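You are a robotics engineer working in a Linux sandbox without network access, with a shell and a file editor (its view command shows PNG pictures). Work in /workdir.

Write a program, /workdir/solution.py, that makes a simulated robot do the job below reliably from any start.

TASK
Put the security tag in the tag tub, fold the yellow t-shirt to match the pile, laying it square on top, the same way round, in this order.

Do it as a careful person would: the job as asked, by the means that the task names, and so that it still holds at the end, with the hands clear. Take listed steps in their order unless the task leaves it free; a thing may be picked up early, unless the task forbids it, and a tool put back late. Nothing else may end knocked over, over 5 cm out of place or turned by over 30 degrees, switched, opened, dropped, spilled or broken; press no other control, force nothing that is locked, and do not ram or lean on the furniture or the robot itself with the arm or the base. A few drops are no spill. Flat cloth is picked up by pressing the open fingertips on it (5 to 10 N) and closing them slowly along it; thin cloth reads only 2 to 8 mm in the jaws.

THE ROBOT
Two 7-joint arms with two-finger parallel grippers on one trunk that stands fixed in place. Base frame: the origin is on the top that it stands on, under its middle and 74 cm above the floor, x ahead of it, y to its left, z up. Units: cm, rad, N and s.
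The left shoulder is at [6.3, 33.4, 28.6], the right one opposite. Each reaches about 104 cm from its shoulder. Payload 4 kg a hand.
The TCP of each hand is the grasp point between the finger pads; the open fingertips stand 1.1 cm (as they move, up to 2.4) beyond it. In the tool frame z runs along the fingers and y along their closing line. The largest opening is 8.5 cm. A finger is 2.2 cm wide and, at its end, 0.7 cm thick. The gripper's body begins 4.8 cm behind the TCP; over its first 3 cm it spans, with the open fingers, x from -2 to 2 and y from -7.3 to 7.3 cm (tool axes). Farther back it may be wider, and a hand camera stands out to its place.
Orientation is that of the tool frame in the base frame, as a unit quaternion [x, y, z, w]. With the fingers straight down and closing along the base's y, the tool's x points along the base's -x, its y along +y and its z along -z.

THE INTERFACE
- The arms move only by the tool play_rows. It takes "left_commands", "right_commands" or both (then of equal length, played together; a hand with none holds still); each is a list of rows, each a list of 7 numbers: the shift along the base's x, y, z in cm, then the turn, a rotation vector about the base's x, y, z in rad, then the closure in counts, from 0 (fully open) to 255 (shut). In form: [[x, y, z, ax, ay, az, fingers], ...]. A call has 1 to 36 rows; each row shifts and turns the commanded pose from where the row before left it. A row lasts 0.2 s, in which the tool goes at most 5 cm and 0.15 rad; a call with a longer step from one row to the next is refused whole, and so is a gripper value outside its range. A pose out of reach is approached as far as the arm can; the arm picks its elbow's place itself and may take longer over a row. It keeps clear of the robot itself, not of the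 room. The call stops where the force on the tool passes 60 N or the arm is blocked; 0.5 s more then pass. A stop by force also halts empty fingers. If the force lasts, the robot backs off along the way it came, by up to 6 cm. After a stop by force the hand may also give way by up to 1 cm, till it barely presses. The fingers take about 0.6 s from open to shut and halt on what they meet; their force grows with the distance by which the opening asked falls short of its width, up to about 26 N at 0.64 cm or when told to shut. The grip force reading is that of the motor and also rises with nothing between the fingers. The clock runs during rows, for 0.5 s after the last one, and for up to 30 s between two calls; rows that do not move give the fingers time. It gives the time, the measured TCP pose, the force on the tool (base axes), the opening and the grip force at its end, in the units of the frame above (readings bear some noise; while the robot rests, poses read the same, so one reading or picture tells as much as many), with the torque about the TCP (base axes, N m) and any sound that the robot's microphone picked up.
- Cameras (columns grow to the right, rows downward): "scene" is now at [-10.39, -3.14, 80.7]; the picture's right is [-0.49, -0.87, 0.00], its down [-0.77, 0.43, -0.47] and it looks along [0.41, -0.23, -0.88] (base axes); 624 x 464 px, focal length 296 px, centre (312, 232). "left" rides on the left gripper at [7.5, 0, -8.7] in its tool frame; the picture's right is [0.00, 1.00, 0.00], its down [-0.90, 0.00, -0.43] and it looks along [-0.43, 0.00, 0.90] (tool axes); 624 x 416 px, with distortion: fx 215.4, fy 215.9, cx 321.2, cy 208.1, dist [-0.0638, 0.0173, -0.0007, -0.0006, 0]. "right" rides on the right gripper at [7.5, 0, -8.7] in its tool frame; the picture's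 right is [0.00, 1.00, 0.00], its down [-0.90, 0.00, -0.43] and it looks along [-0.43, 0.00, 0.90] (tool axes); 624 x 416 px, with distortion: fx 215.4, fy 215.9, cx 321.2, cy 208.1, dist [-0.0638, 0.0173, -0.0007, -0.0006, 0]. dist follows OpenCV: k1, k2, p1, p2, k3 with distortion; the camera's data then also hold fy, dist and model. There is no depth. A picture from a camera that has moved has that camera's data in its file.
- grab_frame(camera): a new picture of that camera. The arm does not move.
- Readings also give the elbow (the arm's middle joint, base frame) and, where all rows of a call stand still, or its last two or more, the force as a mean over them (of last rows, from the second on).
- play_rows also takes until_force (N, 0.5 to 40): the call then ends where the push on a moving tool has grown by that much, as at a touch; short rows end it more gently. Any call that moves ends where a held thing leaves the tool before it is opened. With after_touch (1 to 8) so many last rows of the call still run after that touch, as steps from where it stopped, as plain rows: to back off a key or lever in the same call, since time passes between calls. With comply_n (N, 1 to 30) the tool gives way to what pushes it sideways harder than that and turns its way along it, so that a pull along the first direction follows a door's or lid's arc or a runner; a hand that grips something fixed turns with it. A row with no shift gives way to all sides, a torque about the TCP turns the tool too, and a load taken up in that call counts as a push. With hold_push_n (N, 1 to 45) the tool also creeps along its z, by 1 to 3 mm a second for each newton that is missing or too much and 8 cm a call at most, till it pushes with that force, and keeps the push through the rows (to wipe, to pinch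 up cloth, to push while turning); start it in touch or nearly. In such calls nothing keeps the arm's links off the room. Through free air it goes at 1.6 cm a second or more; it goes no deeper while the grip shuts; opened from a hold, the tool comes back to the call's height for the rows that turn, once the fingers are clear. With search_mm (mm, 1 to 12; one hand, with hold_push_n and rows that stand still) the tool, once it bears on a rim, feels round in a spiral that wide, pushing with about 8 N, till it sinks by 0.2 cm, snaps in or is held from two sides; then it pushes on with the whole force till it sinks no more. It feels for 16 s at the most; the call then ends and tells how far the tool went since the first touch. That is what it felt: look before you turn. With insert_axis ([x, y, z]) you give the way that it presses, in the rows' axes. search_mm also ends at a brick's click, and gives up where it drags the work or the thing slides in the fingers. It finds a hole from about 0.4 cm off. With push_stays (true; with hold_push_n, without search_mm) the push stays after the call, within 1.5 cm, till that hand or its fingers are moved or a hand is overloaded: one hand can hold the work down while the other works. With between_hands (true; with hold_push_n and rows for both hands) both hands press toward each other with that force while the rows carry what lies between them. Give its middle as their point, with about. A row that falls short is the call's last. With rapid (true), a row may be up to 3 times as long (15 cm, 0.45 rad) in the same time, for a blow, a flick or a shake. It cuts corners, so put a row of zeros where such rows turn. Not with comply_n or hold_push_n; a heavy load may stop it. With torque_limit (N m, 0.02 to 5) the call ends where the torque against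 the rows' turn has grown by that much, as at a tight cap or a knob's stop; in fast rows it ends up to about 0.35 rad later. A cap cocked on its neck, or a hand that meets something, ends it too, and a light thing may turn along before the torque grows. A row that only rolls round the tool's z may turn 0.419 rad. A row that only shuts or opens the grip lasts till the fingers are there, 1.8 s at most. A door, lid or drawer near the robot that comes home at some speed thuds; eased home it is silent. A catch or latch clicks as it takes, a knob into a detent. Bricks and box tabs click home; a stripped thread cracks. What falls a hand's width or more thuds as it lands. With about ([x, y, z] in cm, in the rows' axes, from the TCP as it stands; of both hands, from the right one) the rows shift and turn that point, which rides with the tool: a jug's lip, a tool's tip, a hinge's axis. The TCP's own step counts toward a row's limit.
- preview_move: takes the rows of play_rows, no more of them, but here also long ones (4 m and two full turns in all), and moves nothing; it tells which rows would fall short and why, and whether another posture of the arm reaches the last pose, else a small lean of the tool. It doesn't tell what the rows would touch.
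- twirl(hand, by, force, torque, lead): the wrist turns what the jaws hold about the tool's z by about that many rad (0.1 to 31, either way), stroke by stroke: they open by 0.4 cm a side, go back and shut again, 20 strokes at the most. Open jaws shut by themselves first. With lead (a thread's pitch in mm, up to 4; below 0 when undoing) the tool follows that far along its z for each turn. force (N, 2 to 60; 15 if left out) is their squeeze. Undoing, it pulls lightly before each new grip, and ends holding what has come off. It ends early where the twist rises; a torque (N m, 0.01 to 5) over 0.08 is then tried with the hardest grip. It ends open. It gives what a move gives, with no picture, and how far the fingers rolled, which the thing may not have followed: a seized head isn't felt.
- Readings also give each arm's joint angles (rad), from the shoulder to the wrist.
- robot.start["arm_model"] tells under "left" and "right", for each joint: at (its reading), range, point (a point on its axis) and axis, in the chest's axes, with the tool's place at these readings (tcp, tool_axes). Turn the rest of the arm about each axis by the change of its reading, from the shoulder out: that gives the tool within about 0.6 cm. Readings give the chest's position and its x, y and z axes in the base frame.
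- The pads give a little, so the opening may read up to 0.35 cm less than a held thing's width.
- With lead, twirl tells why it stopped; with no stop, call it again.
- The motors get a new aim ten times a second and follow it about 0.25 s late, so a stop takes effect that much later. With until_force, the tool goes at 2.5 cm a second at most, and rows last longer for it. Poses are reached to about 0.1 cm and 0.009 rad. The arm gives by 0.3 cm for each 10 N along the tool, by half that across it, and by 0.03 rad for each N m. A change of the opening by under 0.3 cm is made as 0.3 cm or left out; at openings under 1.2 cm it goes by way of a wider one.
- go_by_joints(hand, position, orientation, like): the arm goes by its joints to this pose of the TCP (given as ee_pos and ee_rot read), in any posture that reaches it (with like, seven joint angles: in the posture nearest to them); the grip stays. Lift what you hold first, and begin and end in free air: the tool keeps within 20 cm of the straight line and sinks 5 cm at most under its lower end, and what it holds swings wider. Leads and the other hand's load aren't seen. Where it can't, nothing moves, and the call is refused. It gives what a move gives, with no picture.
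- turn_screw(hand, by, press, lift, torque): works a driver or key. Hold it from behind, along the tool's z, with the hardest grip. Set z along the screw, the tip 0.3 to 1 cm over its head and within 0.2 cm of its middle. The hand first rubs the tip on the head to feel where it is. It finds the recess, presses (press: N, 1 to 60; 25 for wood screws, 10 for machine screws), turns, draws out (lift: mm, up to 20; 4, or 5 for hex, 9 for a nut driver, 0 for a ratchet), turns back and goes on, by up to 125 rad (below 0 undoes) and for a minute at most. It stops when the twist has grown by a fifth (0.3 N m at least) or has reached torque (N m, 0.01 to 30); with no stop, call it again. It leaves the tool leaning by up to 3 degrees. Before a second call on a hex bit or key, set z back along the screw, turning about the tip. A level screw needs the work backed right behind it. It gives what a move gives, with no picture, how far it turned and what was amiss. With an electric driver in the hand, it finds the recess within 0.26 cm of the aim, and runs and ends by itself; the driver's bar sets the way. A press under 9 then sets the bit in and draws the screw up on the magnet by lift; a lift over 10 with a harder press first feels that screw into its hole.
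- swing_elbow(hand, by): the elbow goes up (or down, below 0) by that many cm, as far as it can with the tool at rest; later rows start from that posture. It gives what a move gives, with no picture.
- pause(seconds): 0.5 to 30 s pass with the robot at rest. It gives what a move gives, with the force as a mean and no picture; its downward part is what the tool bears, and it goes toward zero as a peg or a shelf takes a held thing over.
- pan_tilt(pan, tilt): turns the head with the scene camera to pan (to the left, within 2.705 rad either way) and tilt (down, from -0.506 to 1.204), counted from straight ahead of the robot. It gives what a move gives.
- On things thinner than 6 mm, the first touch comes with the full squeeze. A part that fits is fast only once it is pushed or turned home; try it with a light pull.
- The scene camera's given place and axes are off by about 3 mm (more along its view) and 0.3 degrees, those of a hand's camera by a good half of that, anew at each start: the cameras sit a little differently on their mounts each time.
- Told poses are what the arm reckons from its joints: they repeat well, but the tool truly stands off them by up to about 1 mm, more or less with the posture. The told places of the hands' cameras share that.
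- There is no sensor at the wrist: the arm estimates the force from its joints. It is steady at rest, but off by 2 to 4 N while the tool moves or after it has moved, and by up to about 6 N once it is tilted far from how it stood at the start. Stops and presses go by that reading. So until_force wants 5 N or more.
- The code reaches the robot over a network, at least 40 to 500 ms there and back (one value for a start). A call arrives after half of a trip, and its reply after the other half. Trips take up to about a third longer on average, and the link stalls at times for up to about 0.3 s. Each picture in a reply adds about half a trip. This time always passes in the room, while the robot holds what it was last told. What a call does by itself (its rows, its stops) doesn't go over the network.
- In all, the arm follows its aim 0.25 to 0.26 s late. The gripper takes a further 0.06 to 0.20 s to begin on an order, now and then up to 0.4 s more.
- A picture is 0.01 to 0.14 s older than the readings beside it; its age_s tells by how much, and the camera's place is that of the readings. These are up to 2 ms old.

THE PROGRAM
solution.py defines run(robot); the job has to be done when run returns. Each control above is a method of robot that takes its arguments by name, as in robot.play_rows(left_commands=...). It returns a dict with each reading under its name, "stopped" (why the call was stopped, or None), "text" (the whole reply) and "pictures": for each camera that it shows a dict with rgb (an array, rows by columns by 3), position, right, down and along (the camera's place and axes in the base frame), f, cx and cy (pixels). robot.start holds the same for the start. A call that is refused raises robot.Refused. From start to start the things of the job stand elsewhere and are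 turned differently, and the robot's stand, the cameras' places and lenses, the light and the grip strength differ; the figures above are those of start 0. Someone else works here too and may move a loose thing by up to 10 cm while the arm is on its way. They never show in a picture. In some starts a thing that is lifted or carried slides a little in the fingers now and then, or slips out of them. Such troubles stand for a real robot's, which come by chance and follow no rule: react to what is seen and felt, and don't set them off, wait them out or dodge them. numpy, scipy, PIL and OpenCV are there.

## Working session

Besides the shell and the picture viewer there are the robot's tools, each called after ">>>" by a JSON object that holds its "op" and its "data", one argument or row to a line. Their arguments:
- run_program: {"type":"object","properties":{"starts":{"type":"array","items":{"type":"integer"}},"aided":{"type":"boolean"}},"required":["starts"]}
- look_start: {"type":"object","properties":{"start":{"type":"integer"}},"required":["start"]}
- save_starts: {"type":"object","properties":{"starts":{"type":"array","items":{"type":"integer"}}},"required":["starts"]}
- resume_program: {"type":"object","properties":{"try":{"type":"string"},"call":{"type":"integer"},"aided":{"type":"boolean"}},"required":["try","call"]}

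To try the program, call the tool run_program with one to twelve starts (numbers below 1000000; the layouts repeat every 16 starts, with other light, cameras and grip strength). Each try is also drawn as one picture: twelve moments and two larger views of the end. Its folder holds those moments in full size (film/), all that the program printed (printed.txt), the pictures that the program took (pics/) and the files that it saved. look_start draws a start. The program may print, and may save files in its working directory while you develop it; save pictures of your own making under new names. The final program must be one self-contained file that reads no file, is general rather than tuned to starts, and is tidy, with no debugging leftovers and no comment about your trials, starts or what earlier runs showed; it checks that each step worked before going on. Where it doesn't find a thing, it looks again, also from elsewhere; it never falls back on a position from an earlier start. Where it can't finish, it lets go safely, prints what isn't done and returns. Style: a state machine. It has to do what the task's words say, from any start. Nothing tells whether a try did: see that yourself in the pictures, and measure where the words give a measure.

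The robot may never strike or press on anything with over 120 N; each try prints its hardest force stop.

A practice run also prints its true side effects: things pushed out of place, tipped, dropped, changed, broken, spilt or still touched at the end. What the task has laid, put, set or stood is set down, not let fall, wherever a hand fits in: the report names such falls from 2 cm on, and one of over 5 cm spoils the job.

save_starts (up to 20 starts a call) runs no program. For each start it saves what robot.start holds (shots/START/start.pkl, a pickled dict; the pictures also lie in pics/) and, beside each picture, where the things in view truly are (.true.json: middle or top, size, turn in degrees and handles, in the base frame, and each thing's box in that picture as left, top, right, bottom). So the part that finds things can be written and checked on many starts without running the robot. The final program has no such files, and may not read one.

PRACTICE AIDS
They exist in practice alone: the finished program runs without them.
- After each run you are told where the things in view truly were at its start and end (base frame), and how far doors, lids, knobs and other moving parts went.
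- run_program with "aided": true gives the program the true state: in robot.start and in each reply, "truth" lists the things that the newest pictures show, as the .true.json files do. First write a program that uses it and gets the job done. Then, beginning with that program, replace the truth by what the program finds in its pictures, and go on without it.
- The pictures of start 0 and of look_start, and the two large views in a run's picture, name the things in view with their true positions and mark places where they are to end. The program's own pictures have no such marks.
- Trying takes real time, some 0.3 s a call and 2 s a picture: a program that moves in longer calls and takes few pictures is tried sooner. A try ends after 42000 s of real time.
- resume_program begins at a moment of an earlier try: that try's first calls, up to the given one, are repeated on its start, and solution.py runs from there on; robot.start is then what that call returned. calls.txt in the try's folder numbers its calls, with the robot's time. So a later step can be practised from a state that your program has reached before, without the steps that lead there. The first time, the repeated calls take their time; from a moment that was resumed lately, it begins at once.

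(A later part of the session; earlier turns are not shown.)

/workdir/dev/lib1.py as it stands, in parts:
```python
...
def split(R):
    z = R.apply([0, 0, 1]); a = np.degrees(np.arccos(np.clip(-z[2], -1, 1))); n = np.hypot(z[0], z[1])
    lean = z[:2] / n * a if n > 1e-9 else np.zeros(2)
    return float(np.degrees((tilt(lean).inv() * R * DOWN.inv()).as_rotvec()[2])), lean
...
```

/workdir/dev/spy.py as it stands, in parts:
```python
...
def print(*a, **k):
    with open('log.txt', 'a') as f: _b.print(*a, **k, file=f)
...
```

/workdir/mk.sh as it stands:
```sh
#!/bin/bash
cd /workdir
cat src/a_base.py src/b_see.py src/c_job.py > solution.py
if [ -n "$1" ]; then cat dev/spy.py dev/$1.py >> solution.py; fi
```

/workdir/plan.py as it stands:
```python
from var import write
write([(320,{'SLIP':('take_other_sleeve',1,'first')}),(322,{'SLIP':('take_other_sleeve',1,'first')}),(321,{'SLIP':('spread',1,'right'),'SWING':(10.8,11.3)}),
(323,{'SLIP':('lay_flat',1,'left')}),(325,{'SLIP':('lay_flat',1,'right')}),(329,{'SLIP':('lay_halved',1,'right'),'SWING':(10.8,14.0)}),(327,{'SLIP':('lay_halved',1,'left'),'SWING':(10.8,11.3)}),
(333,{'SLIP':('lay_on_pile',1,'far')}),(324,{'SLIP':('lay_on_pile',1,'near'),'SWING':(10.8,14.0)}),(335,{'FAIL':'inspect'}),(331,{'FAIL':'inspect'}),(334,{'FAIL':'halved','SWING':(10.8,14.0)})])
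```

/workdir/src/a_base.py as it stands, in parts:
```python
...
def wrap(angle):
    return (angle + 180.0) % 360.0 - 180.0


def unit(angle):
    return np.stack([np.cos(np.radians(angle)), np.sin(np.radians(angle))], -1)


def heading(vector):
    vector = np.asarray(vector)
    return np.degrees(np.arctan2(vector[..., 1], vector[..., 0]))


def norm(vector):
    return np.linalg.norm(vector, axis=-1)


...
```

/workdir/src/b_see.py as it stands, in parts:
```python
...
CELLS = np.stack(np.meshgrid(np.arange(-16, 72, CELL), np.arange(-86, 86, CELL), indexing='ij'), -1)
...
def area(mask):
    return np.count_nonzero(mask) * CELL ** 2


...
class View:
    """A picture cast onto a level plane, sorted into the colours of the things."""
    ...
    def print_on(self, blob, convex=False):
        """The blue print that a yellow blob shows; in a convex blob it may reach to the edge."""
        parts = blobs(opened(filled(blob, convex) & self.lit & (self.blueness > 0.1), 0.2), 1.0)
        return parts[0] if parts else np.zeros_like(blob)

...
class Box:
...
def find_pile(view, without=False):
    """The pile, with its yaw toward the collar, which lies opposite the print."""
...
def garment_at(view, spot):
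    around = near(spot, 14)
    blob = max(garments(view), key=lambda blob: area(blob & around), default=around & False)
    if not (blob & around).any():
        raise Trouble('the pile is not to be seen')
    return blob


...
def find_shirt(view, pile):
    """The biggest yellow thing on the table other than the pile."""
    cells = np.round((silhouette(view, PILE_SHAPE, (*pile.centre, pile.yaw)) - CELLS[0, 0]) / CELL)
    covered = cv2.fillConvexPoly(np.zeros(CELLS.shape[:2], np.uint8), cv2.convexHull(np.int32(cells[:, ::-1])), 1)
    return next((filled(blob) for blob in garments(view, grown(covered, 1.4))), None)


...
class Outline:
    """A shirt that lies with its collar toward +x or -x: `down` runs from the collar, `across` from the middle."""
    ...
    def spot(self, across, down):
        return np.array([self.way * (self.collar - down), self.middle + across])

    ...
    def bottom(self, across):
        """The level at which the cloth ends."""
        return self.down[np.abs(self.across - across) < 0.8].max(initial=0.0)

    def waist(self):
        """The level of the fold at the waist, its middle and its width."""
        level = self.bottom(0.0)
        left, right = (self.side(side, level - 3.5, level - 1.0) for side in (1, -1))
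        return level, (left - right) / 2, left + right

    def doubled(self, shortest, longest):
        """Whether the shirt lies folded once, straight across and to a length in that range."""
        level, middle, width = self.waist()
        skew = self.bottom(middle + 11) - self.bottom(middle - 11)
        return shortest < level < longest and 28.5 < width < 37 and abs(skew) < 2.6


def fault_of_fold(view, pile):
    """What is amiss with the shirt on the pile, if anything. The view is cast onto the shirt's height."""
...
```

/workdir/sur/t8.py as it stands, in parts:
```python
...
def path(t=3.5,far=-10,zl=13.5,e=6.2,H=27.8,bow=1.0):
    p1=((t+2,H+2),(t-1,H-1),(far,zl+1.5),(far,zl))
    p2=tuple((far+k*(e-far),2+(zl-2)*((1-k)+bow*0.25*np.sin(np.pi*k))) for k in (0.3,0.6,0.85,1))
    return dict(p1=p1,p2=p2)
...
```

```bash
cd /workdir; sed -n 361,700p src/c_job.py
```

```text
    def take_sleeve(self):
        """Pinches the cuff that sticks out of the heap or, on a new beginning, the end that is aimed at."""
        hand, mask = self.first, self.shirt(self.scene()) & (CELLS[..., 0] < self.edge - 2)
        ends = find_ends(mask) if self.aim is None else [farthest_end(mask, self.aim)]
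        if not ends:
            return self.start_over(2)
        tip, inward = ends[0]
        spot = tip + 1.2 * unit(inward)
        self.turn = wrap(self.trailing() + 85 - inward)
        wanted = 195 + wrap(2 * (inward + 15 + self.turn - 195)) / 2 - self.turn
        plans = [plan_grip(hand, (*spot, 0.5), [wanted + slack]) for slack in range(-45, 46, 15)]
        _, yaw, lean = min(plans, key=lambda plan: plan[0] + 0.6 * abs(plan[1] - wanted))
        if self.pinch({hand: (spot, yaw, lean)}):
            return 'drag_out' if self.drags else 'take_other_sleeve'
        self.let_go({hand: -unit(inward)})
        self.park(hand)
        return 'take_sleeve'

    def trailing(self):
        """The heading from the hand that holds the shirt toward the other one."""
        return -90.0 * SIDE[self.first]

    def trail(self, *points):
        """Lets the shirt hang from one hand and draws it along the lane, toward that hand's side. points: (y, z)."""
        hand, start = self.first, self.arms.tip(self.first)
        hang, *path = ((30.0, self.lane_y + SIDE[hand] * y, z) for y, z in points)
        self.arms.go(hand, To(start + (excess(18 - start[0]) / 2 + 2, 0, excess(22 - start[2]))),
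                     To(hang, yaw=self.arms.yaw(hand) + self.turn, lean=(0, 0)), To(), least=[5, 7, 5])
        self.turn = 0.0
        if not self.holding(hand):
            raise Trouble('the shirt slipped')
        self.arms.go(hand, *map(To, path), step=3.5)

    def take_other_sleeve(self):
        """Trails the shirt by its cuff and pinches the cuff at the far end."""
        other = OTHER[self.first]
        self.trail((-13, 49.5), (-13, 44), (-5, 39.5), (5, 33.5), (17, 22.5))
        tip, inward = farthest_end(self.shirt(self.scene()), self.trailing())
        spot = tip + 1.2 * unit(inward)
        if self.pinch({other: (spot, easier_yaw(other, (*spot, 0), inward), (0, 0))}):
            self.turn = wrap(self.trailing() + 180 - inward)
            return 'spread'
        self.let_go({other: -unit(inward)})
        self.park(other)
        return 'take_other_sleeve'

    def spread(self):
        """Stretches the shirt between its cuffs and lays it down, hem first."""
        first, second = self.first, OTHER[self.first]
        lifts = {first: 0.0, second: 6.5}
        hem_x = min(self.edge - 2.0, 41.0)

        def both(*points):
            return {hand: [To((hem_x - down, self.lane_y + SIDE[hand] * half, z + share * lifts[hand]), lean=(0, 0))
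                           for down, z, half, share in points] for hand in HANDS}

        paths = both((-1.5, 33.5, 20, 1), (-1.5, 33.5, 20, 1))
        for hand, z, half, turn in ((first, 31, 17, 0.0), (second, 20, 14, self.turn)):
            paths[hand].insert(0, To((31, self.lane_y + SIDE[hand] * half, z), lean=(0, 0)))
            yaw = self.arms.yaw(hand) + (turn if hand == second else -90)
            middle = middle_yaw(hand, paths[hand][1].at, np.zeros(2))
            paths[hand][1].yaw = middle + np.clip(wrap(yaw - middle), -100, 100)
        self.arms.move(paths, step=4, least=[1, 1, 3])
        if not self.holding():
            raise Trouble('a sleeve slipped')
        self.arms.move(both((-0.5, 27.5, 20, 1), (4.5, 23, 20, 1), (13, 18.5, 20, 1), (19, 13, 19, 0.8),
                            (21, 6.5, 16, 0.4), (21.5, 1.5, 14, 0)), step=3.5)
        self.let_go({hand: 0.5 * SIDE[hand] * ACROSS for hand in HANDS})
        self.park()
        return 'take_hem'

    def take_hem(self):
        """Pinches both corners of the hem."""
        points = CELLS[self.shirt(self.scene())]
        corners = {}
        for hand in HANDS:
            score = points @ (1.0, 0.8 * SIDE[hand])
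            corners[hand] = points[score > score.max() - 0.3].mean(0)
        hem = corners['left'] - corners['right']
        if not (25 < norm(hem) < 35 and abs(hem[0]) < 12):
            print('the hem does not lie ahead')
            return self.start_over(2)
        along = hem / norm(hem)
        outward = np.array([along[1], -along[0]])
        self.half = norm(hem) / 2 - 1.3
        grips = {hand: (corners[hand] - 1.4 * SIDE[hand] * along - 0.8 * outward,
                        heading(SIDE[hand] * along), (0, 0)) for hand in HANDS}
        if self.pinch(grips):
            return 'lay_flat'
        self.let_go({hand: outward for hand in HANDS})
        self.park()
        return 'take_hem'

    def lay_flat(self):
        """Hangs the shirt by its hem, lays it down collar first and face down, and puts the hem back on the collar."""
        way = -self.collar
        leans = (0, -12, -22, -22) if way > 0 else (-16, 12, 22, 0)

        def both(*points):
            return self.abreast(self.fold_y, self.half,
                                *((self.land_x - way * down, z, lean) for down, z, lean in points))

        behind = way * (self.land_x - self.arms.tip('left')[0] + 12)
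        self.arms.move(both((behind - way, 12, 0), (behind + way, 32, leans[0] / 2), (behind / 2, 44, leans[0]),
                            (-3, 44, leans[0]), (-3, 44, leans[0])), step=4, least=[1, 1, 1, 1, 3])
        if not self.holding():
            raise Trouble('the hem slipped')
        self.arms.move(both((0, 42, leans[0]), (2, 40.5, leans[0]), (22, 20.5, leans[1]), (24, 17, leans[2])), step=1.8)
        view = self.scene()
        mask = self.shirt(view)
        if area(view.print_on(mask) & (np.abs(CELLS[..., 1] - self.fold_y) < 9)) > 12:
            self.taker = self.first
            raise Trouble('the shirt lies face up')
        end = way * self.land_x - Outline(mask, way).collar + self.HEM_DOWN[self.collar]
        self.arms.move(both(*((24 + share * (end - 24), z, leans[2] + share * (leans[3] - leans[2]))
                              for share, z in ((0.4, 13.5), (0.8, 7), (1, 2)))), step=2.4)
        self.let_go({hand: np.zeros(2) for hand in HANDS})
        self.park()
        return 'take_waist'

    # -------- folding

    def take_waist(self):
        """Pinches both ends of the fold at the waist."""
        outline = Outline(self.shirt(self.scene()), -self.collar)
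        if not outline.doubled(18.0, 26.0) and self.may_redo():
            print('the hem does not lie on the collar')
            return self.start_over(1)
        grips = {}
        for hand in HANDS:
            down = outline.bottom(12.5 * SIDE[hand]) - 0.6
            out = outline.side(SIDE[hand], down - 2.5, down)
            grips[hand] = (outline.spot(SIDE[hand] * (out - 1.4), down), 180 - 90 * SIDE[hand], (0, 0))
        self.half = norm(grips['left'][0] - grips['right'][0]) / 2 + 0.1
        if self.pinch(grips, opening=4.5):
            return 'lay_halved'
        self.let_go({hand: SIDE[hand] * ACROSS for hand in HANDS})
        self.park()
        return 'take_waist'

    def lay_halved(self):
        """Hangs the shirt by its waist and lays it down doubled, chest up, with its collar as the pile's."""
        waist = min(self.wall - 32.6, 26.0) if self.collar > 0 else min(self.edge - 0.7, 42.0)
        rest, final = (0, 8) if self.collar > 0 else (-24, -18)

        def both(*points):
            return self.abreast(self.fold_y, self.half, *points)

        start, x = self.arms.tip('left')[0] - 2 * self.collar, waist + 24.0 * self.collar
        self.arms.move(both((start, 8, rest / 2), ((start + x) / 2 - self.collar, 21, rest), (x, 27.5, rest),
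                            (x, 27.5, rest)), step=4, least=[1, 1, 2, 3])
        if not self.holding():
            raise Trouble('the waist slipped')
        self.arms.move(both(*((waist + up * self.collar, z, rest + share * (final - rest)) for up, z, share in
                              ((23, 22, 0), (20, 19, 0), (9, 9, 0.6), (4, 4, 1), (1.5, 1.8, 1)))), step=2.2, most=9)
        self.let_go({hand: np.zeros(2) for hand in HANDS})
        self.park()
        return 'check_halved'

    def check_halved(self):
        """Makes sure that the shirt lies straight, as long as the pile and with its print in the middle."""
        view = self.scene()
        mask = self.shirt(view)
        outline, mark = Outline(mask, self.collar), view.print_on(mask)
        print_place = outline.spot(outline.waist()[1], 15.3)
        neat = outline.doubled(20.6, 24.8) and area(mark) > 22 and norm(CELLS[mark].mean(0) - print_place) < 2.4
        if not neat and self.may_redo():
            print('the shirt is not neatly halved')
            return self.start_over(1)
        return 'fetch_pile'

    def take_side(self):
        """Pinches the halved shirt at both ends of the line along which its side is to be folded."""
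        outline = Outline(self.shirt(self.scene()), self.collar)
        length, middle, _ = outline.waist()
        away = -SIDE[self.near]
        shoulder = outline.top(middle + away * 13.5)
        downs = np.clip(shoulder, 2.6, 4.3) + 1.6, outline.bottom(middle + away * self.FOLD[1]) - 1.9
        print(f'halved: length {length:.1f} middle {middle:.1f} tail {shoulder:.1f}')
        grips = {}
        for hand, end, splay in zip((self.near, self.far), (0, 1)[::-int(self.collar)], self.SPLAY):
            self.holds[hand] = length / 2 - downs[end], end
            grips[hand] = outline.spot(middle + away * self.FOLD[end], downs[end]), 180.0, (splay, 0)
        if self.pinch(grips, opening=self.SIDE_OPENING):
            return 'lay_on_pile'
        self.let_go({hand: np.zeros(2) for hand in HANDS})
        self.part_hands()
        return 'take_side'

    def part_hands(self):
        """Parks hands that stand close together, one after the other."""
        self.arms.move({self.near: [To(by=(-2, 0, 7), exact=True)], self.far: [To(by=(1, 0, 7), exact=True)]})
        self.park(self.far)
        self.park(self.near)

    def side_paths(self, hand):
        """A side pinch's ways up over the pile, outward across it, and back and down."""
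        (along, end), role = self.holds[hand], int(hand == self.far)
        askew = wrap(2 * self.pile.yaw) / 2
        collar, outward = unit(self.pile.yaw), unit(askew + 90 * SIDE[self.near])
        middle = self.pile.centre + self.SHIFT[self.collar] * collar
        swing, finish = self.SWING[end], self.FINISH[end] + self.LAG[role]

        def over(*points):
            return [np.array([*(middle + 1.01 * along * collar + out * outward), PILE_TOP + z]) for out, z in points]

        above, *landing = over((-7.5, 32.5), (-6.5, 30.3), (-2.5, 24.7), (swing - 2, 17.5), (swing, 15.0))
        rolling = over(*((swing - share * (swing + finish), z)
                         for share, z in ((0.3, 11.8), (0.6, 8.0), (0.85, 4.4), (1, 2.2))))
        start, level = self.arms.tip(hand)[:2], self.arms.lean(hand)
        lean = reachable_lean(hand, landing + rolling, self.SIDE_LEAN[role] * outward)
        way = middle - 7.5 * outward + (self.collar * along, 0) - start
        rise = [To(start + share * way, z=z, lean=level + (lean - level) * tilt ** (1 if role else 3))
                for share, z, tilt in ((0.06, 8, 0.1), (0.2, 20, 0.45), (0.55, 35, 0.85))]
        rise += [To(above, yaw=180 + askew, lean=lean), To()]
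        return rise, [To(tip) for tip in landing], [To(tip) for tip in rolling]

    def lay_on_pile(self):
        """Hangs the shirt by its side, lays the other side on the pile and rolls the chest over it."""
        rise, landing, rolling = (dict(zip(HANDS, paths)) for paths in zip(*map(self.side_paths, HANDS)))
        self.taker = self.near
        self.arms.move(rise, step=3.6, least=[1, 1, 1, 5, 4], most=12)
        if not self.holding():
            raise Trouble('the side slipped')
        self.arms.move(landing, step=2.4)
        self.arms.move(rolling, step=2.3)
        self.let_go({hand: 0.3 * np.sign(along) * unit(self.pile.yaw) for hand, (along, _) in self.holds.items()})
        self.taker = None
        self.part_hands()
        return 'inspect'

    def inspect(self):
        """Measures the folded shirt from above."""
        view = self.look_at(self.near, self.pile.centre, distance=52)
        seen = find_topped_pile(view, self.pile)
        self.topping = Box(seen.centre - self.pile.centre, wrap(seen.yaw - self.pile.yaw), seen.misfit)
        fault = fault_of_fold(View(view.picture, PILE_TOP + 2.0), self.pile)
        self.shirt_done = fault is None
        if fault:
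            print(f'the fold is not neat: {fault}')
        return 'take_off' if fault and self.may_redo() else 'return_pile'

    # -------- beginning again

    def may_redo(self):
        return self.tries['drag_out'] < 2 * self.REDOS and self.tries['take_hem'] <= self.REDOS

    def start_over(self, drags):
        """Aims at the end of the shirt that lies away from the pile."""
        self.first, self.taker, self.aim, self.drags = self.far, None, 90.0 * SIDE[self.far], drags
        return 'take_sleeve'

    def take_off(self):
        """Pinches the shirt on the pile, on the side by which it was laid."""
        hand, (forward, inward) = self.near, self.pile_axes()
        if self.pinch({hand: (self.pile.centre + 5.0 * inward, 180 + heading(forward), (0, 0))}, level=PILE_TOP + 0.2):
            self.first = self.taker = hand
            self.topping, self.drags, self.turn = None, 1, 0.0
            return 'drag_out'
        self.let_go({hand: np.zeros(2)})
        return 'inspect'

    def regather(self):
        """Goes on from the hand that still holds the shirt, or from where it lies."""
        keeper = self.keep_one()
        if keeper:
            self.first, self.drags, self.turn = keeper, max(self.drags, 1), 0.0
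            return 'drag_out'
        mask = find_shirt(self.scene(), self.pile)
        return 'take_off' if mask is None else self.start_over(2)

    def drag_out(self):
        """Lays the shirt out along the lane. Its far end is then a cuff or a corner of the hem, and from those a cuff."""
        hand = self.first
        self.trail((-15, 49.5), (-15, 46), (-3, 35), (9, 22), (17, 9), (18, 2))
        self.let_go({hand: SIDE[hand] * ACROSS})
        self.park(hand)
        self.aim, self.drags = self.trailing(), self.drags - 1
        self.first, self.taker = self.taker or OTHER[hand], None
        return 'take_sleeve'

    def keep_one(self):
        """Empties and parks the hands, but for one that holds something. Tells which that is."""
        keeper = next((hand for hand in (self.first, OTHER[self.first]) if self.holding(hand)), None)
        self.arms.move({hand: [To(opening=4.0, exact=True), To(z=max(self.arms.tip(hand)[2], 15), exact=True)]
                        for hand in HANDS if hand != keeper}, least=[4, 2])
        for hand in sorted(HANDS, key=lambda hand: -self.arms.tip(hand)[0]):
            if hand == keeper:
                self.arms.go(hand, To(z=max(self.arms.tip(hand)[2], 25)),
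                             To((34, self.lane_y + 12 * SIDE[hand], 42), lean=(0, 0)), most=12)
            else:
                self.park(hand)
        return keeper

    def put_down(self):
        """Sets down what a hand still holds, and parks the hands."""
        hand = self.keep_one()
        if hand:
            self.arms.travel({hand: To((30, self.lane_y) if self.tag_done else self.tag.centre, z=15)})
            self.arms.go(hand, To(z=0.8), step=1.0, until_force=7)
            self.arms.go(hand, To(opening=7.0, exact=True), To(z=15), least=[4, 1])
            self.park(hand)

    def recover(self, state):
        """Names the state with which to go on after a trouble."""
        full = any(map(self.holding, HANDS))
        if state == 'place_tag' and full:
            return state
        if self.tag_done and (full or state in self.CARRYING):
            return 'regather'
        with suppress(Trouble, self.robot.Refused):
            self.put_down()
        return state if self.tag_done else 'survey'

    # -------- ending

    def give_up(self, state):
        print(f'{state}: no success in {self.TRIES} tries')
        with suppress(Trouble, self.robot.Refused):
            self.put_down()
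        return {'finish': None, 'return_pile': 'finish'}.get(state, 'return_pile')

    def finish(self):
        self.park()

    def report(self):
        if not self.tag_done:
            print('Not done: the tag is not in the tub.')
        if not self.shirt_done:
            print('Not done: the shirt does not lie neatly folded on the pile.')


def run(robot):
    Job(robot).run()
```

```bash
cd /workdir; cat dev/mock.py dev/spy.py dev/d1.py; cut -c1-200 dev/d2.py; cat var.py dev/t_checks.py
```

```text
import sys, pickle, json, glob, numpy as np, os
from scipy.spatial.transform import Rotation as Rot
sys.path.insert(0,'/workdir')
import solution as S
class Mock:
    class Refused(Exception): pass
    def __init__(s, k):
        s.start = pickle.load(open(f'/workdir/shots/{k}/start.pkl','rb'))
        s.st = dict(s.start); s.t = 0; s.wound = {h: S.Arms(s).yaw(h) for h in S.HANDS}
    def rep(s): return {**s.st, 't': round(s.t,1), 'stopped': None, 'text': ''}
    def play_rows(s, left_commands=None, right_commands=None, **kw):
        n = len(left_commands or right_commands); assert 1 <= n <= 36
        worst = 99; notes = set()
        for i in range(n):
            for h, rows in (('left', left_commands), ('right', right_commands)):
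                if not rows: continue
                assert len(rows) == n
                r = rows[i]; assert np.linalg.norm(r[:3]) <= 5.0001 and np.linalg.norm(r[3:6]) <= .15, r
                s.st[h+'_ee_pos'] = list(np.array(s.st[h+'_ee_pos'])+r[:3])
                s.st[h+'_ee_rot'] = (Rot.from_rotvec(r[3:6])*Rot.from_quat(s.st[h+'_ee_rot'])).as_quat()
                s.st[h+'_grip_width'] = (2.0 if 'tag' in getattr(s, 'spy').state else 0.3) if r[6] > 230 else 5
                yaw, lean = S.yaw_and_lean(Rot.from_quat(s.st[h+'_ee_rot'])); tip = np.array(s.st[h+'_ee_pos'])+2.4*S.finger_axis(lean)
                s.wound[h] += S.wrap(yaw-s.wound[h]); d = s.wound[h]-S.middle_yaw(h, tip, lean)
                q = list(s.st[h+'_joint angles']); q[6] = -S.SIDE[h]*np.radians(d); s.st[h+'_joint angles'] = q
                if abs(d) > 128: notes.add(f'YAW {h} {round(d/10)*10}')
                if np.hypot(*lean) > 50: notes.add(f'LEAN {h} {round(np.hypot(*lean)/10)*10}')
                st = S.strain(h, tip, lean[None])[0]
                if st > 1.5: notes.add(f'STRAIN {h} {round(st/2)*2}')
            def balls(h):
                R = Rot.from_quat(s.st[h+'_ee_rot']); p = np.array(s.st[h+'_ee_pos'])
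                B = np.array([[0,0,0,2.5],[0,3.5,-6,3],[0,-3.5,-6,3],[0,0,-11,4.5],[7.5,0,-9,2.5],[-6,0,-10,2],[0,0,-18,4.7],[5.5,0,-18,3.5],[0,0,-25,4.7],[0,0,-31,5.5]])
                return p+R.apply(B[:,:3]), B[:,3]
            (a, ra), (c, rc) = balls('left'), balls('right')
            far = max((a[:,0]+ra).max(), (c[:,0]+rc).max())
            if S.JOB.__dict__.get('wall', 99) < far+0.5: notes.add(f'WALL {round(far-S.JOB.wall)}')
            worst = min(worst, (np.linalg.norm(a[:,None]-c[None],axis=2)-ra[:,None]-rc[None]).min())
        if worst < 1.5: notes.add(f'CLEARANCE {worst:.1f}')
        if notes: S.print('   NOTE', s.spy.state, *sorted(notes))
        for h in ('left','right'): s.st[h+'_ee_pos'] = np.round(s.st[h+'_ee_pos'],3).tolist()
        s.t += n*.2+.5
        return s.rep()
    def go_by_joints(s, **k): return s.rep()
    def grab_frame(s, camera):
        return {**s.rep(), 'pictures': {camera: s.start['pictures']['scene']}}
    def pan_tilt(s, **k): return s.rep()
    def pause(s, seconds): s.t += seconds; return s.rep()

if __name__ == '__main__':
    os.chdir('/workdir'); import t_see; os.makedirs('/tmp/mock', exist_ok=True); os.chdir('/tmp/mock')
    S.tub_holds_tag = lambda v: v.eye[2] < 999 and S.JOB.tries['place_tag'] > 0
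    S.find_pile = lambda v, h=0, w=0: S.Box(S.JOB.pile.centre.copy(), PY, 0.3) if S.JOB.pile else S.Box(np.array(PC), PY, 0.3)
    S.find_topped_pile = lambda v, p: S.Box(p.centre.copy(), p.yaw, 0.3)
    ji = S.Job.__init__
    def jh(self, r): ji(self, r); S.JOB = self
    S.Job.__init__ = jh
    S.find_tag = lambda v, w=None: S.Box(np.array(G['tag']['centre'][:2]), G['tag']['yaw'], 0.3)
    S.find_tub = lambda v: S.Box(np.array(TUB[k][:2]), TUB[k][2], 0.3)
    S.front_edge = lambda v, y: 58.6 if k in (4,9,11) else 63.8 if k in (2,3,14) else 45 if k in (0,7,10,12) else 39.5
    from t_see import truth_of
    TUB = {0:(27.6,-39.1,2),1:(22.4,-28.5,173),2:(19.3,26.7,119),3:(17.8,21,15),4:(19.9,19.1,-90),5:(10.1,-19.1,90),6:(10.1,-19.1,90),7:(15.1,-19.1,90),8:(10.1,-19.1,90),9:(19.9,19.1,-90),10:(24.7,-52.8,-5),11:(19.9,19.1,-90),12:(22.8,-21.4,9),13:(10.1,-19.1,90),15:(28,-18.5,12)}
    PILE = {0:(26.8,25.7,174),1:(9.9,51.8,165),2:(25.8,-51.8,-14),3:(22,-51,0),4:(11.6,-57.5,2),5:(12.6,51.4,170),6:(17.3,52,178),7:(22.3,63.5,193),8:(18,57,180),9:(24.3,-60.9,18),10:(25.7,10.6,177),11:(8.2,-49.8,-4),12:(25.3,58.6,191),13:(6.2,59,149),14:(28.7,-44.5,0),15:(12.3,59,160)}
    init = S.Spy.__init__
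    def hook(self, robot): init(self, robot); robot.spy = self
    S.Spy.__init__ = hook
    for k in map(int, sys.argv[1:]):
        open('log.txt','w').close()
        k0, k = k, k % 16
        G = truth_of(sum((json.load(open(f))['things'] for f in glob.glob(f'/workdir/shots/{k}/pics/*.true.json')), [])); PC, PY = PILE[k][:2], PILE[k][2]
        if k not in TUB: TUB[k] = (*G['tub']['centre'][:2], G['tub']['yaw']) if 'tub' in G else (10.1,-19.1,90)
        m = Mock(k0); S.run(m)
        L = open('log.txt').read().split('\n'); os.system(f'cp log.txt log{k}.txt')
        print('=====', k0, 't', round(m.t), ' '.join(l[3:] for l in L if l.startswith('== ')))
        crash = False
        for i, l in enumerate(L):
            crash |= l.startswith('CRASH')
            if crash: print(l)
            elif l.startswith('   NOTE'): print(l, '|', next((x for x in L[i:] if x.startswith('#')), '')[:150])


# ======================= development only =======================
import time as _time, builtins as _b
def print(*a, **k):
    with open('log.txt', 'a') as f: _b.print(*a, **k, file=f)
class Spy:
    def __init__(s, robot):
        s.r = robot; s.start = robot.start; s.Refused = robot.Refused; s.n = 0; s.seen = {}; s.truth = {}; s.job = None; s.state = ''
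        s.show(robot.start)
    def show(s, rep):
        boxes = []
        for th in rep.get('truth') or []:
            if 'own_corners' in th:
                txt = f"hem {th['own_corners'][:2]} slv {th['own_corners'][2:]} neck {th['neck']} top {th['top_z']} open {th['lies_open']}"; key = 'shirt'; s.truth['shirt'] = th
            elif 'folded' in th['name']: boxes.append(th); continue
            elif 'centre' in th and 'tag' in th['name']: txt = f"{th['centre']} {th['yaw']} tilt {th.get('tilt')}"; key = th['name']
            else: continue
            if s.seen.get(key) != txt: print('     ', key, txt)
            s.seen[key] = txt
        if boxes:
            boxes.sort(key=lambda t: -t['centre'][2]); txt = ' '.join(f"{t['centre'][:2]}{t['yaw']+90:.0f}" for t in boxes); s.truth['pile'] = boxes
            if s.seen.get('pile') != txt: print('      pile', txt)
            s.seen['pile'] = txt
    def __getattr__(s, name):
        f = getattr(s.r, name)
        def call(**kw):
            t = _time.time(); s.n += 1
            try: rep = f(**kw)
            except s.Refused as e:
                print(f'#{s.n} REFUSED {name} {e}'); raise
            txt = []
            for h in HANDS:
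                rows = kw.get(h+'_commands')
                if rows or kw.get('hand') == h:
                    yaw, lean = yaw_and_lean(Rotation.from_quat(rep[h+'_ee_rot'])); p = np.array(rep[h+'_ee_pos'])+TIP*finger_axis(lean)
                    err = ''
                    if rows:
                        e = norm(np.array(s.last[h+'_ee_pos'])+np.array(rows)[:, :3].sum(0)-rep[h+'_ee_pos']); err = f' n{len(rows)}'+(f' ERR{e:.1f}' if e > 0.7 else '')
                    txt.append(f"{h[0]} {np.round(p,1).tolist()} {yaw%360:.0f} {np.round(lean).astype(int).tolist()} F{norm(rep[h+'_force']):.0f} w{rep[h+'_grip_width']} q{np.round(rep[h+'_joint angles'],1).tolist()}{err}".replace(', ', ','))
            print(f"#{s.n} t={rep.get('t')} real={_time.time()-t:.0f}", name if name != 'play_rows' else '', kw.get('camera', ''), *txt)
            if rep.get('stopped') or 'ERR' in ''.join(txt): print('      TEXT', str(rep.get('stopped')), ' | '.join(l for l in str(rep.get('text')).split('\n') if not l.startswith(('left_', 'right_', 't:', 'chest', 'head')))[:300])
            s.last = {**s.last, **rep}; s.show(rep)
            if name == 'grab_frame':
                import pickle
                p = rep['pictures'][kw['camera']]; tag = f"p{s.n:03d}_{s.state}"
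                pickle.dump({**p, 'truth': rep.get('truth'), 'shift': np.mean(s.job.scene_shifts, 0) if s.job.scene_shifts and kw['camera'] == 'scene' else np.zeros(2), 'pile': s.job.pile and (s.job.pile.centre.copy(), s.job.pile.yaw), 'tips': {h: s.job.arms.tip(h) for h in HANDS}}, open(tag+'.pkl', 'wb'))
            return rep
        return call
STATES = [n for n, f in vars(Job).items() if callable(f) and f.__code__.co_argcount == 1 and n not in ('run', 'report', 'trailing', 'holding', 'park', 'look_at_pile', 'put_down', 'part_hands', 'pile_axes', 'may_redo', 'keep_one', 'trail')]
def spied(robot, cls, **params):
    spy = Spy(robot); spy.last = dict(robot.start); job = cls(spy); spy.job = job
    for k, v in params.items(): setattr(job, k, v)
    print('PARAMS', params)
    for n in STATES:
        def wrapped(f=getattr(job, n), n=n):
            spy.state = n; print('==', n); return f()
        setattr(job, n, wrapped)
    try: job.run()
    except Stop: print('STOPPED')
    except Exception:
        import traceback; print('CRASH', traceback.format_exc())
    return job
class Stop(BaseException): pass
class Dev(Job):
    TRIES = 7; REDOS = 2; SLIP = None; FAIL = None
    def __init__(s, robot):
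        Job.__init__(s, robot); move = s.arms.move; s.moves = Counter()
        def spied_move(paths, **k):
            move(paths, **k); st = robot.state; s.moves[st] += 1
            if st == 'lay_on_pile' and s.moves[st] % 5 in (1, 2): s.scene()
            if s.SLIP and s.SLIP[:2] == (st, s.moves[st]):
                hand = getattr(s, s.SLIP[2], s.SLIP[2]); s.SLIP = None; print('FORCED SLIP', hand)
                move({hand: [To(opening=4, exact=True), To(exact=True), To(opening=0, exact=True)]}, least=[3, 4, 3])
                s.scene(); raise Trouble('forced slip')
        s.arms.move = spied_move
    def recover(s, state):
        if s.tries['take_hem'] > s.REDOS + 1 or s.tries['drag_out'] > 5: s.scene(); raise Stop()
        return Job.recover(s, state)
    def start_over(s, n):
        if s.tries['take_hem'] > s.REDOS + 1 or s.tries['drag_out'] > 4: raise Stop()
        return Job.start_over(s, n)
    def check_halved(s):
        r = Job.check_halved(s)
        if s.FAIL == 'halved': s.FAIL = None; print('FORCED FAIL'); return s.start_over(1)
        return r
    def inspect(s):
        r = Job.inspect(s); s.park(s.near); s.scene()
        if s.FAIL == 'inspect': s.FAIL = None; print('FORCED FAIL'); return 'take_off'
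        return 'return_pile' if getattr(s, 'NO_REDO', 0) else r
def variant(robot, table):
    f = robot.start['pictures']['scene']['f']
    return table[min(table, key=lambda k: abs(k-f))]
fault_of_fold = lambda v, p: None
class Dry(Dev):
    def holding(s, *hands): return all(s.arms.state[h][6] == 255 and h != s.lost for h in hands or HANDS)
    lost = None
    def recover(s, state):
        s.lost = s.SLIPPED; return Job.recover(s, state)
    def keep_one(s):
        r = Job.keep_one(s); s.lost = None; return r
    def check_halved(s): return 'fetch_pile'
    def take_sleeve(s):
        if s.aim is None: s.aim = -90.0*SIDE[s.first]
        return Job.take_sleeve(s)
    def shirt(s, view):
        st = s.robot.state; X = s.land_x; y = s.fold_y
        if s.SLIP: s.SLIPPED = getattr(s, s.SLIP[2], s.SLIP[2])
        if st in ('take_sleeve', 'take_other_sleeve'): X = 35; y = s.lane_y; half = [(8, 0), (16, 5), (8, 10)]; sg = 1
        elif st == 'take_hem': X = min(s.edge-2, 41); y = s.lane_y; half = [(15.6, 0), (15.6, 22)]; sg = 1
        elif st in ('lay_flat', 'take_waist'): sg = -s.collar; half = [(5.5, 0), (14, 5), (20, 9), (19, 17), (15.7, 17), (15.7, 21.5)]
        else: sg = s.collar; X = (26.0 if sg > 0 else min(s.edge - 0.7, 42.0)) + sg*22.2; half = [(5.5, 0), (5.5, 1), (15.7, 1), (15.7, 6), (21, 9), (19, 17), (15.7, 17), (15.7, 22.2)]
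        P = [(X-sg*d, y+u) for u, d in half]+[(X-sg*d, y-u) for u, d in half[::-1]]
        m = np.zeros(CELLS.shape[:2], np.uint8); cv2.fillPoly(m, [np.round((np.array(P)-CELLS[0,0])/CELL).astype(np.int32)[:, ::-1]], 1)
        view.print_on = lambda b: b & False
        return m > 0
find_shirt = lambda v, p: 1
def run(robot): spied(robot, Dry, **(variant(robot, TABLE) if 'TABLE' in globals() else {}))
TABLE = {254.1: {'SLIP': ('take_other_sleeve', 1, 'first')}, 245.3: {'SLIP': ('take_other_sleeve', 1, 'first')}, 273.5: {'SLIP': ('spread', 1, 'right'), 'SWING': (10.8, 11.3)}, 238.2: {'SLIP': ('lay_f
def run(robot): spied(robot, Dev, **variant(robot, TABLE))
import sys; sys.path.insert(0,'/workdir/dev')
from mkvar import table
def write(pairs, cls='Dev'):
    open('/workdir/dev/d2.py','w').write(f"TABLE = {table(pairs)!r}\ndef run(robot): spied(robot, {cls}, **variant(robot, TABLE))\n")
import sys,glob,pickle,numpy as np
sys.path.insert(0,'/workdir'); import solution as S
def load(f,h=0.5):
    p=pickle.load(open(f,'rb')); p['position']=np.array(p['position'])+[*p.get('shift',(0,0)),0]
    return S.View(p,h), S.Box(*p['pile'],0), p
for run in sys.argv[1:]:
  for d in sorted(glob.glob(f'runs/{run}_*'),key=lambda d:int(d.split('start')[1])):
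    out=[d[5:8]+' '+d[14:]]
    for st in ('lay_flat','take_waist','take_side'):
        fs=sorted(glob.glob(f'{d}/p*_{st}.pkl'))
        if not fs: out.append('--'); continue
        v,pile,p=load(fs[0]); m=S.find_shirt(v,pile); col=np.sign(S.unit(pile.yaw)[0])
        o=S.Outline(m,col if st=='take_side' else -col); mark=v.print_on(m)
        if st=='lay_flat': out.append(f'pr{S.area(mark):.0f}'); continue
        L=o.bottom(0); w=o.side(1,L-3.5,L-1.5)+o.side(-1,L-3.5,L-1.5); mid=(o.side(1,L-3.5,L-1)-o.side(-1,L-3.5,L-1))/2
        txt=f'L{L:.1f} w{w:.1f} sk{o.bottom(mid+11)-o.bottom(mid-11):.1f} a{S.area(m):.0f}'
        if st=='take_side' and mark.any():
            c=S.CELLS[mark].mean(0); txt+=f' pr{S.area(mark):.0f} dn{o.collar-c[0]*col:.1f} ac{(c[1]-o.middle-mid)*col:.1f} nk{(S.CELLS[m][o.down<1.2][:,1].mean()-o.middle-mid)*col:.1f}'
        out.append(txt)
    fs=sorted(glob.glob(f'{d}/p*_inspect.pkl'))
    if fs:
        v,pile,p=load(fs[0],8.3); g=max(S.garments(v),key=lambda b:S.area(b&S.near(pile.centre,14)))
        u=S.unit(pile.yaw); w=np.array([-u[1],u[0]]); A=np.array([u,w]).T
        P=(S.CELLS[g]-pile.centre)@A; mark=v.print_on(g); mark=S.blobs(mark,5)[0] if S.blobs(mark,5) else mark; M=(S.CELLS[mark]-pile.centre)@A
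        ev=np.linalg.eigh(np.cov(M.T))[1][:,1]
        out.append(f'al {P[:,0].max():.1f} {P[:,0].min():.1f} ac {P[:,1].max():.1f} {P[:,1].min():.1f} pr{S.area(mark):.0f} {M.mean(0).round(1)} {S.wrap(2*(S.heading(ev)-90))/2:.0f}')
    print(' | '.join(out))
```

```bash
cd /workdir; sed -i "s/if S.JOB.__dict__.get('wall', 99) < far+0.5/if (S.JOB.wall or 99) < far+0.5/" dev/mock.py; python plan.py; ./mk.sh d1; head -1 dev/d2.py >> solution.py; cd dev; timeout 500 python mock.py 320 321 323 333 324 335 2>&1 | grep -v "survey YAW\|CLEARANCE [01]\|NOTE ...._tag\|NOTE place_tag" | sed 's/ q\[[^]]*\]//g' | cut -c1-400 | head -50
```

```text
===== 320 t 241 survey take_tag place_tag check_tag plan_lane take_sleeve take_other_sleeve regather take_sleeve drag_out take_sleeve drag_out take_sleeve take_other_sleeve spread take_hem lay_flat take_waist lay_halved check_halved fetch_pile take_side lay_on_pile inspect return_pile finish
   NOTE spread YAW right -130 | #58 t=130.3 real=0   l [19.5,12.0,1.5] 90 [0,2] F0 w0.3 n16 r [19.5,-16.0,1.5] 100 [-4,-6] F0 w0.3 q[0.0,0.5,0.7,1.4,-
   NOTE spread YAW right -130 | #59 t=132.2 real=0   l [19.5,13.0,10.6] 90 [0,2] F0 w5 n7 r [19.9,-16.6,10.6] 100 [-4,-6] F0 w5 q[0.0,0.5,0.7,1.4,-0.3
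   NOTE spread YAW right -130 | #60 t=136.7 real=0   l [40.0,58.0,28.0] 195 [0,0] F0 w5 n20 r [40.0,-58.0,28.0] 165 [0,0] F0 w5 q[0.0,0.5,0.7,1.4,-0.3
===== 321 t 270 survey take_tag place_tag check_tag plan_lane take_sleeve take_other_sleeve spread regather drag_out take_sleeve take_other_sleeve spread take_hem lay_flat take_waist lay_halved check_halved fetch_pile take_side lay_on_pile inspect return_pile finish
   NOTE spread YAW right -130 YAW right -140 | #43 t=108.2 real=0   l [16.0,14.5,1.5] 90 [-4,8] F0 w0.3 n16 r [16.0,-13.5,1.5] 102 [-4,-6] F0 w0.3 q[-0.6,0.6,-1.3,1.
   NOTE spread YAW right -140 | #44 t=110.1 real=0   l [16.4,14.9,10.5] 90 [-4,8] F0 w5 n7 r [16.4,-14.1,10.6] 102 [-4,-6] F0 w5 q[-0.6,0.6,-1.3,1.5,0
   NOTE spread YAW right -130 YAW right -140 | #45 t=115.2 real=0   l [40.0,58.0,28.0] 195 [0,0] F0 w5 n23 r [40.0,-58.0,28.0] 165 [0,0] F0 w5 q[-0.6,0.6,-1.3,1.5,0.
===== 323 t 278 survey take_tag place_tag check_tag plan_lane take_sleeve take_other_sleeve spread take_hem lay_flat regather drag_out take_sleeve take_other_sleeve spread take_hem lay_flat take_waist lay_halved check_halved fetch_pile take_side lay_on_pile inspect return_pile finish
===== 333 t 339 survey take_tag place_tag check_tag plan_lane take_sleeve take_other_sleeve spread take_hem lay_flat take_waist lay_halved check_halved fetch_pile take_side lay_on_pile regather drag_out take_sleeve take_other_sleeve spread take_hem lay_flat take_waist lay_halved check_halved fetch_pile take_side lay_on_pile inspect return_pile finish
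   NOTE lay_on_pile CLEARANCE -0.1 | #73 t=159.5 real=0   l [19.4,15.9,32.5] 180 [-3,-3] F0 w0.3 n12 r [35.5,15.8,32.5] 180 [16,28] F0 w0.3 q[-0.8,0.5,-1.
   NOTE lay_on_pile CLEARANCE -0.1 | #126 t=285.8 real=0   l [19.4,15.9,32.5] 180 [-3,-3] F0 w0.3 n12 r [35.5,15.8,32.5] 180 [16,28] F0 w0.3 q[-0.8,0.5,-1
===== 324 t 339 survey take_tag place_tag check_tag plan_lane take_sleeve take_other_sleeve spread take_hem lay_flat take_waist lay_halved check_halved fetch_pile take_side lay_on_pile regather drag_out take_sleeve take_other_sleeve spread take_hem lay_flat take_waist lay_halved check_halved fetch_pile take_side lay_on_pile inspect return_pile finish
===== 335 t 348 survey take_tag place_tag check_tag plan_lane take_sleeve take_other_sleeve spread take_hem lay_flat take_waist lay_halved check_halved fetch_pile take_side lay_on_pile inspect take_off drag_out take_sleeve take_other_sleeve spread take_hem lay_flat take_waist lay_halved check_halved fetch_pile take_side lay_on_pile inspect return_pile finish
   NOTE lay_halved STRAIN left 2 | #40 t=98.1 real=0   l [14.8,24.9,27.5] 90 [-24,0] F0 w0.3 n13 r [14.8,-3.9,27.5] 270 [-24,0] F0 w0.3 q[-0.2,0.3,-0.8,
   NOTE lay_halved STRAIN left 2 | #112 t=269.6 real=0   l [14.8,24.9,27.5] 90 [-24,0] F0 w0.3 n13 r [14.8,-3.9,27.5] 270 [-24,0] F0 w0.3 q[-0.2,0.3,-0.
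```

```bash
cd /workdir; ./mk.sh; cat > dev/t_checks2.py <<'E'
import sys,glob,pickle,numpy as np
sys.path.insert(0,'/workdir'); import solution as S
def load(f,h=0.5):
    p=pickle.load(open(f,'rb')); p['position']=np.array(p['position'])+[*p.get('shift',(0,0)),0]
    return S.View(p,h), (S.Box(*p['pile'],0) if p.get('pile') else None), p
for run in sys.argv[1:]:
  for d in sorted(glob.glob(f'runs/{run}_*'),key=lambda d:int(d.split('start')[1])):
    out=[d[14:]]
    for f in sorted(glob.glob(f'{d}/p*.pkl')):
        st=f.split('/')[-1][5:-4]
        try:
          if st=='plan_lane':
            v,pile,p=load(f,0.0); b=S.find_pile(v); out.append('pile '+(f'{b.misfit:.2f} {b.yaw:.0f}' if b else 'None'))
          if st=='lay_flat':
            v,pile,p=load(f); m=S.find_shirt(v,pile); out.append(f'face{S.area(v.print_on(m)):.0f}')
          if st=='take_waist':
            v,pile,p=load(f); m=S.find_shirt(v,pile); col=np.sign(S.unit(pile.yaw)[0]); o=S.Outline(m,-col); l,mi,w=o.waist()
            out.append(f'W {l:.1f} {w:.1f} {o.bottom(mi+11)-o.bottom(mi-11):.1f} {o.doubled(18,26)}')
          if st in('take_side','check_halved'):
            v,pile,p=load(f); m=S.find_shirt(v,pile); col=np.sign(S.unit(pile.yaw)[0]); o=S.Outline(m,col); mark=v.print_on(m); l,mi,w=o.waist()
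            out.append(f'H {l:.1f} {w:.1f} {o.bottom(mi+11)-o.bottom(mi-11):.1f} {o.doubled(20.6,24.8)} pr{S.area(mark):.0f} {S.norm(S.CELLS[mark].mean(0)-o.spot(mi,15.3)):.1f}')
          if st=='inspect':
            v,pile,p=load(f,8.3)
            if v.eye[0]<-5 and v.eye[2]>75: continue
            blob=S.garment_at(v,pile.centre); mark=v.print_on(blob,True); axes=S.unit(pile.yaw+np.array([0,90])).T
            P=(S.CELLS[mark]-pile.centre)@axes; B=(S.CELLS[blob]-pile.centre)@axes
            out.append(f'I {B.min(0).round(1)} {B.max(0).round(1)} pr{S.area(mark):.0f} {P.mean(0).round(1)} t{abs(S.wrap(2*S.heading(np.linalg.eigh(np.cov(P.T))[1][:,0])))/2:.0f} {S.fault_of_fold(v,pile)}')
        except Exception as e: out.append(f'{st} EXC {e}')
    print(' | '.join(out))
E
python dev/t_checks2.py 019 017 2>&1 | cut -c1-260
```

```text
320 | pile 0.27 174 | pile 0.51 175 | pile 0.51 175 | face0 | W 21.8 32.4 -0.4 True | H 22.0 32.6 0.0 True pr33 0.6 | I [-12. -10.] [12.   8.2] pr39 [-3.3 -0.5] t7 None
321 | pile None | pile 0.55 163 | face0 | W 21.6 33.4 1.2 True | H 21.8 33.4 0.4 True pr31 1.7 | I [-11.3  -9.1] [11.3  9.1] pr32 [-2.6  1.3] t7 None
322 | pile None | pile 0.24 -13 | face0 | W 23.2 32.6 0.4 True | H 22.0 32.6 -0.4 True pr32 0.1 | I [-12.7  -9.2] [12.2  8.4] pr40 [-4.2 -1.9] t4 None
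323 | pile None | pile 0.25 -6 | face0 | W 22.8 34.0 0.0 True | H 21.2 32.6 0.8 True pr31 0.3 | I [-11.7  -9.1] [11.7  9.2] pr37 [-4.2 -0.3] t4 None
324 | pile None | pile 0.21 3 | face0 | W 22.6 32.4 -0.4 True | H 21.8 32.2 -0.4 True pr32 0.4 | I [-10.9  -8.8] [12.7  8.3] pr36 [-3.3 -1.7] t2 None
325 | pile None | pile 0.50 170 | face0 | W 20.8 31.0 1.0 True | H 23.8 34.4 1.8 True pr31 1.4 | I [-11.2 -11.2] [11.7  8.6] pr37 [-2.4 -0.1] t3 None
327 | pile None | pile 0.29 -165 | face0 | W 21.4 31.0 -0.6 True | H 22.4 32.0 1.4 True pr30 0.3 | I [-11.4  -8.7] [10.6  8.3] pr40 [-2.7 -1. ] t2 None
329 | pile None | pile 0.30 18 | face0 | W 23.0 32.0 0.2 True
331 | pile None | pile 0.33 -3 | face0 | W 21.0 33.4 0.4 True | H 21.4 32.6 -0.2 True pr29 0.2 | I [-11.3  -9.3] [12.5  8.8] pr37 [-3.6 -1.4] t2 None
333 | pile None | pile 0.55 150 | face0 | W 20.6 30.2 0.2 True | H 24.2 30.8 0.0 True pr34 0.5 | I [-11.   -9.1] [13.   8.7] pr36 [-2.  -0.4] t6 None
334 | pile None | pile 0.35 11 | face0 | W 23.4 32.8 0.2 True | H 21.6 32.2 -0.4 True pr30 0.4
335 | pile None | pile 0.44 161 | face0 | W 21.2 32.2 -1.0 True | H 22.2 31.8 0.6 True pr34 0.7 | I [-10.5  -9.3] [11.4  8.8] pr38 [-3.3 -0.7] t5 None
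0 | pile 0.42 174 | pile 0.59 175 | pile 0.61 176 | face0 | W 21.0 32.6 0.8 True | H 24.0 32.2 0.4 True pr37 0.4 | I [-13.3  -8.1] [10.6  8.6] pr41 [-3.3 -0.1] t2 None
1 | pile None | pile 0.53 163 | face0 | W 21.4 30.0 1.0 True | H 24.2 31.2 0.2 True pr36 0.7 | I [-16.5  -9.4] [10.9  8.8] pr40 [-3.3 -1.2] t1 it sticks out by 5.1 cm
2 | pile None | pile 0.24 -13 | W 34.2 31.0 1.0 False | H 25.4 30.0 -0.4 False pr31 2.6 | I [-14.4  -7.9] [14.   8.5] pr40 [-1.4 -1.8] t5 it sticks out by 2.9 cm
4 | pile None | pile 0.32 3 | W 35.6 28.2 -1.0 False | H 23.2 32.2 0.2 True pr33 0.6 | I [-14.   -9.3] [11.8  8.8] pr32 [-4.3  0.1] t1 it sticks out by 2.5 cm
5 | pile None | pile 0.49 171 | face0 | W 20.2 31.6 -1.2 True | H 23.4 32.0 -0.4 True pr32 1.7 | I [-16.1 -10. ] [12.9  8. ] pr30 [-1.9 -0.9] t19 it sticks out by 4.6 cm
7 | pile None | pile 0.27 -165 | face0 | W 22.0 32.2 0.0 True | H 23.8 31.8 0.6 True pr36 0.2 | I [-13.5  -8.6] [10.2  8.9] pr38 [-3.3  0. ] t4 it sticks out by 2.0 cm
9 | pile None | pile 0.30 18 | W 35.2 25.2 -1.2 False | H 23.4 29.8 -0.2 True pr30 1.4 | I [-15.7  -9. ] [11.5  8.5] pr41 [-4.3 -0.9] t3 it sticks out by 4.3 cm
11 | pile None | pile 0.32 -3 | W 32.6 27.0 -0.4 False | H 25.8 31.4 0.0 False pr28 2.3 | I [-15.6  -8.5] [14.2  8.8] pr40 [ 0. -2.] t1 it sticks out by 4.1 cm
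12 | pile None | pile 0.33 -167 | face0 | W 23.0 33.0 0.0 True | H 23.6 32.6 0.4 True pr30 0.5 | I [-11.9  -9.5] [11.2  8.5] pr40 [-2.4 -1. ] t4 None
13 | pile None | pile 0.43 148 | face0 | W 22.0 32.6 0.2 True | H 24.6 32.2 0.4 True pr33 0.2 | I [-15.6  -9. ] [11.7  8.2] pr35 [-2.4 -1.3] t3 it sticks out by 4.2 cm
14 | pile None | pile 0.33 11 | W 35.8 24.4 0.0 False | H 23.4 30.8 0.0 True pr34 0.9 | I [-15.4  -8.7] [11.8  8.2] pr38 [-4.3 -1.2] t8 it sticks out by 4.0 cm
15 | pile None | pile 0.37 161 | face0 | W 22.4 32.0 0.4 True | H 24.2 32.2 0.8 True pr32 0.2 | I [-13.8  -9. ] [11.9  8. ] pr41 [-2.8 -0.8] t4 it sticks out by 2.3 cm
```

```bash
cd /workdir; python plan.py; ./mk.sh d2; python -c "import solution"; tail -2 solution.py | cut -c1-150
```

```text
TABLE = {254.1: {'SLIP': ('take_other_sleeve', 1, 'first')}, 245.3: {'SLIP': ('take_other_sleeve', 1, 'first')}, 273.5: {'SLIP': ('spread', 1, 'right'
def run(robot): spied(robot, Dev, **variant(robot, TABLE))
```

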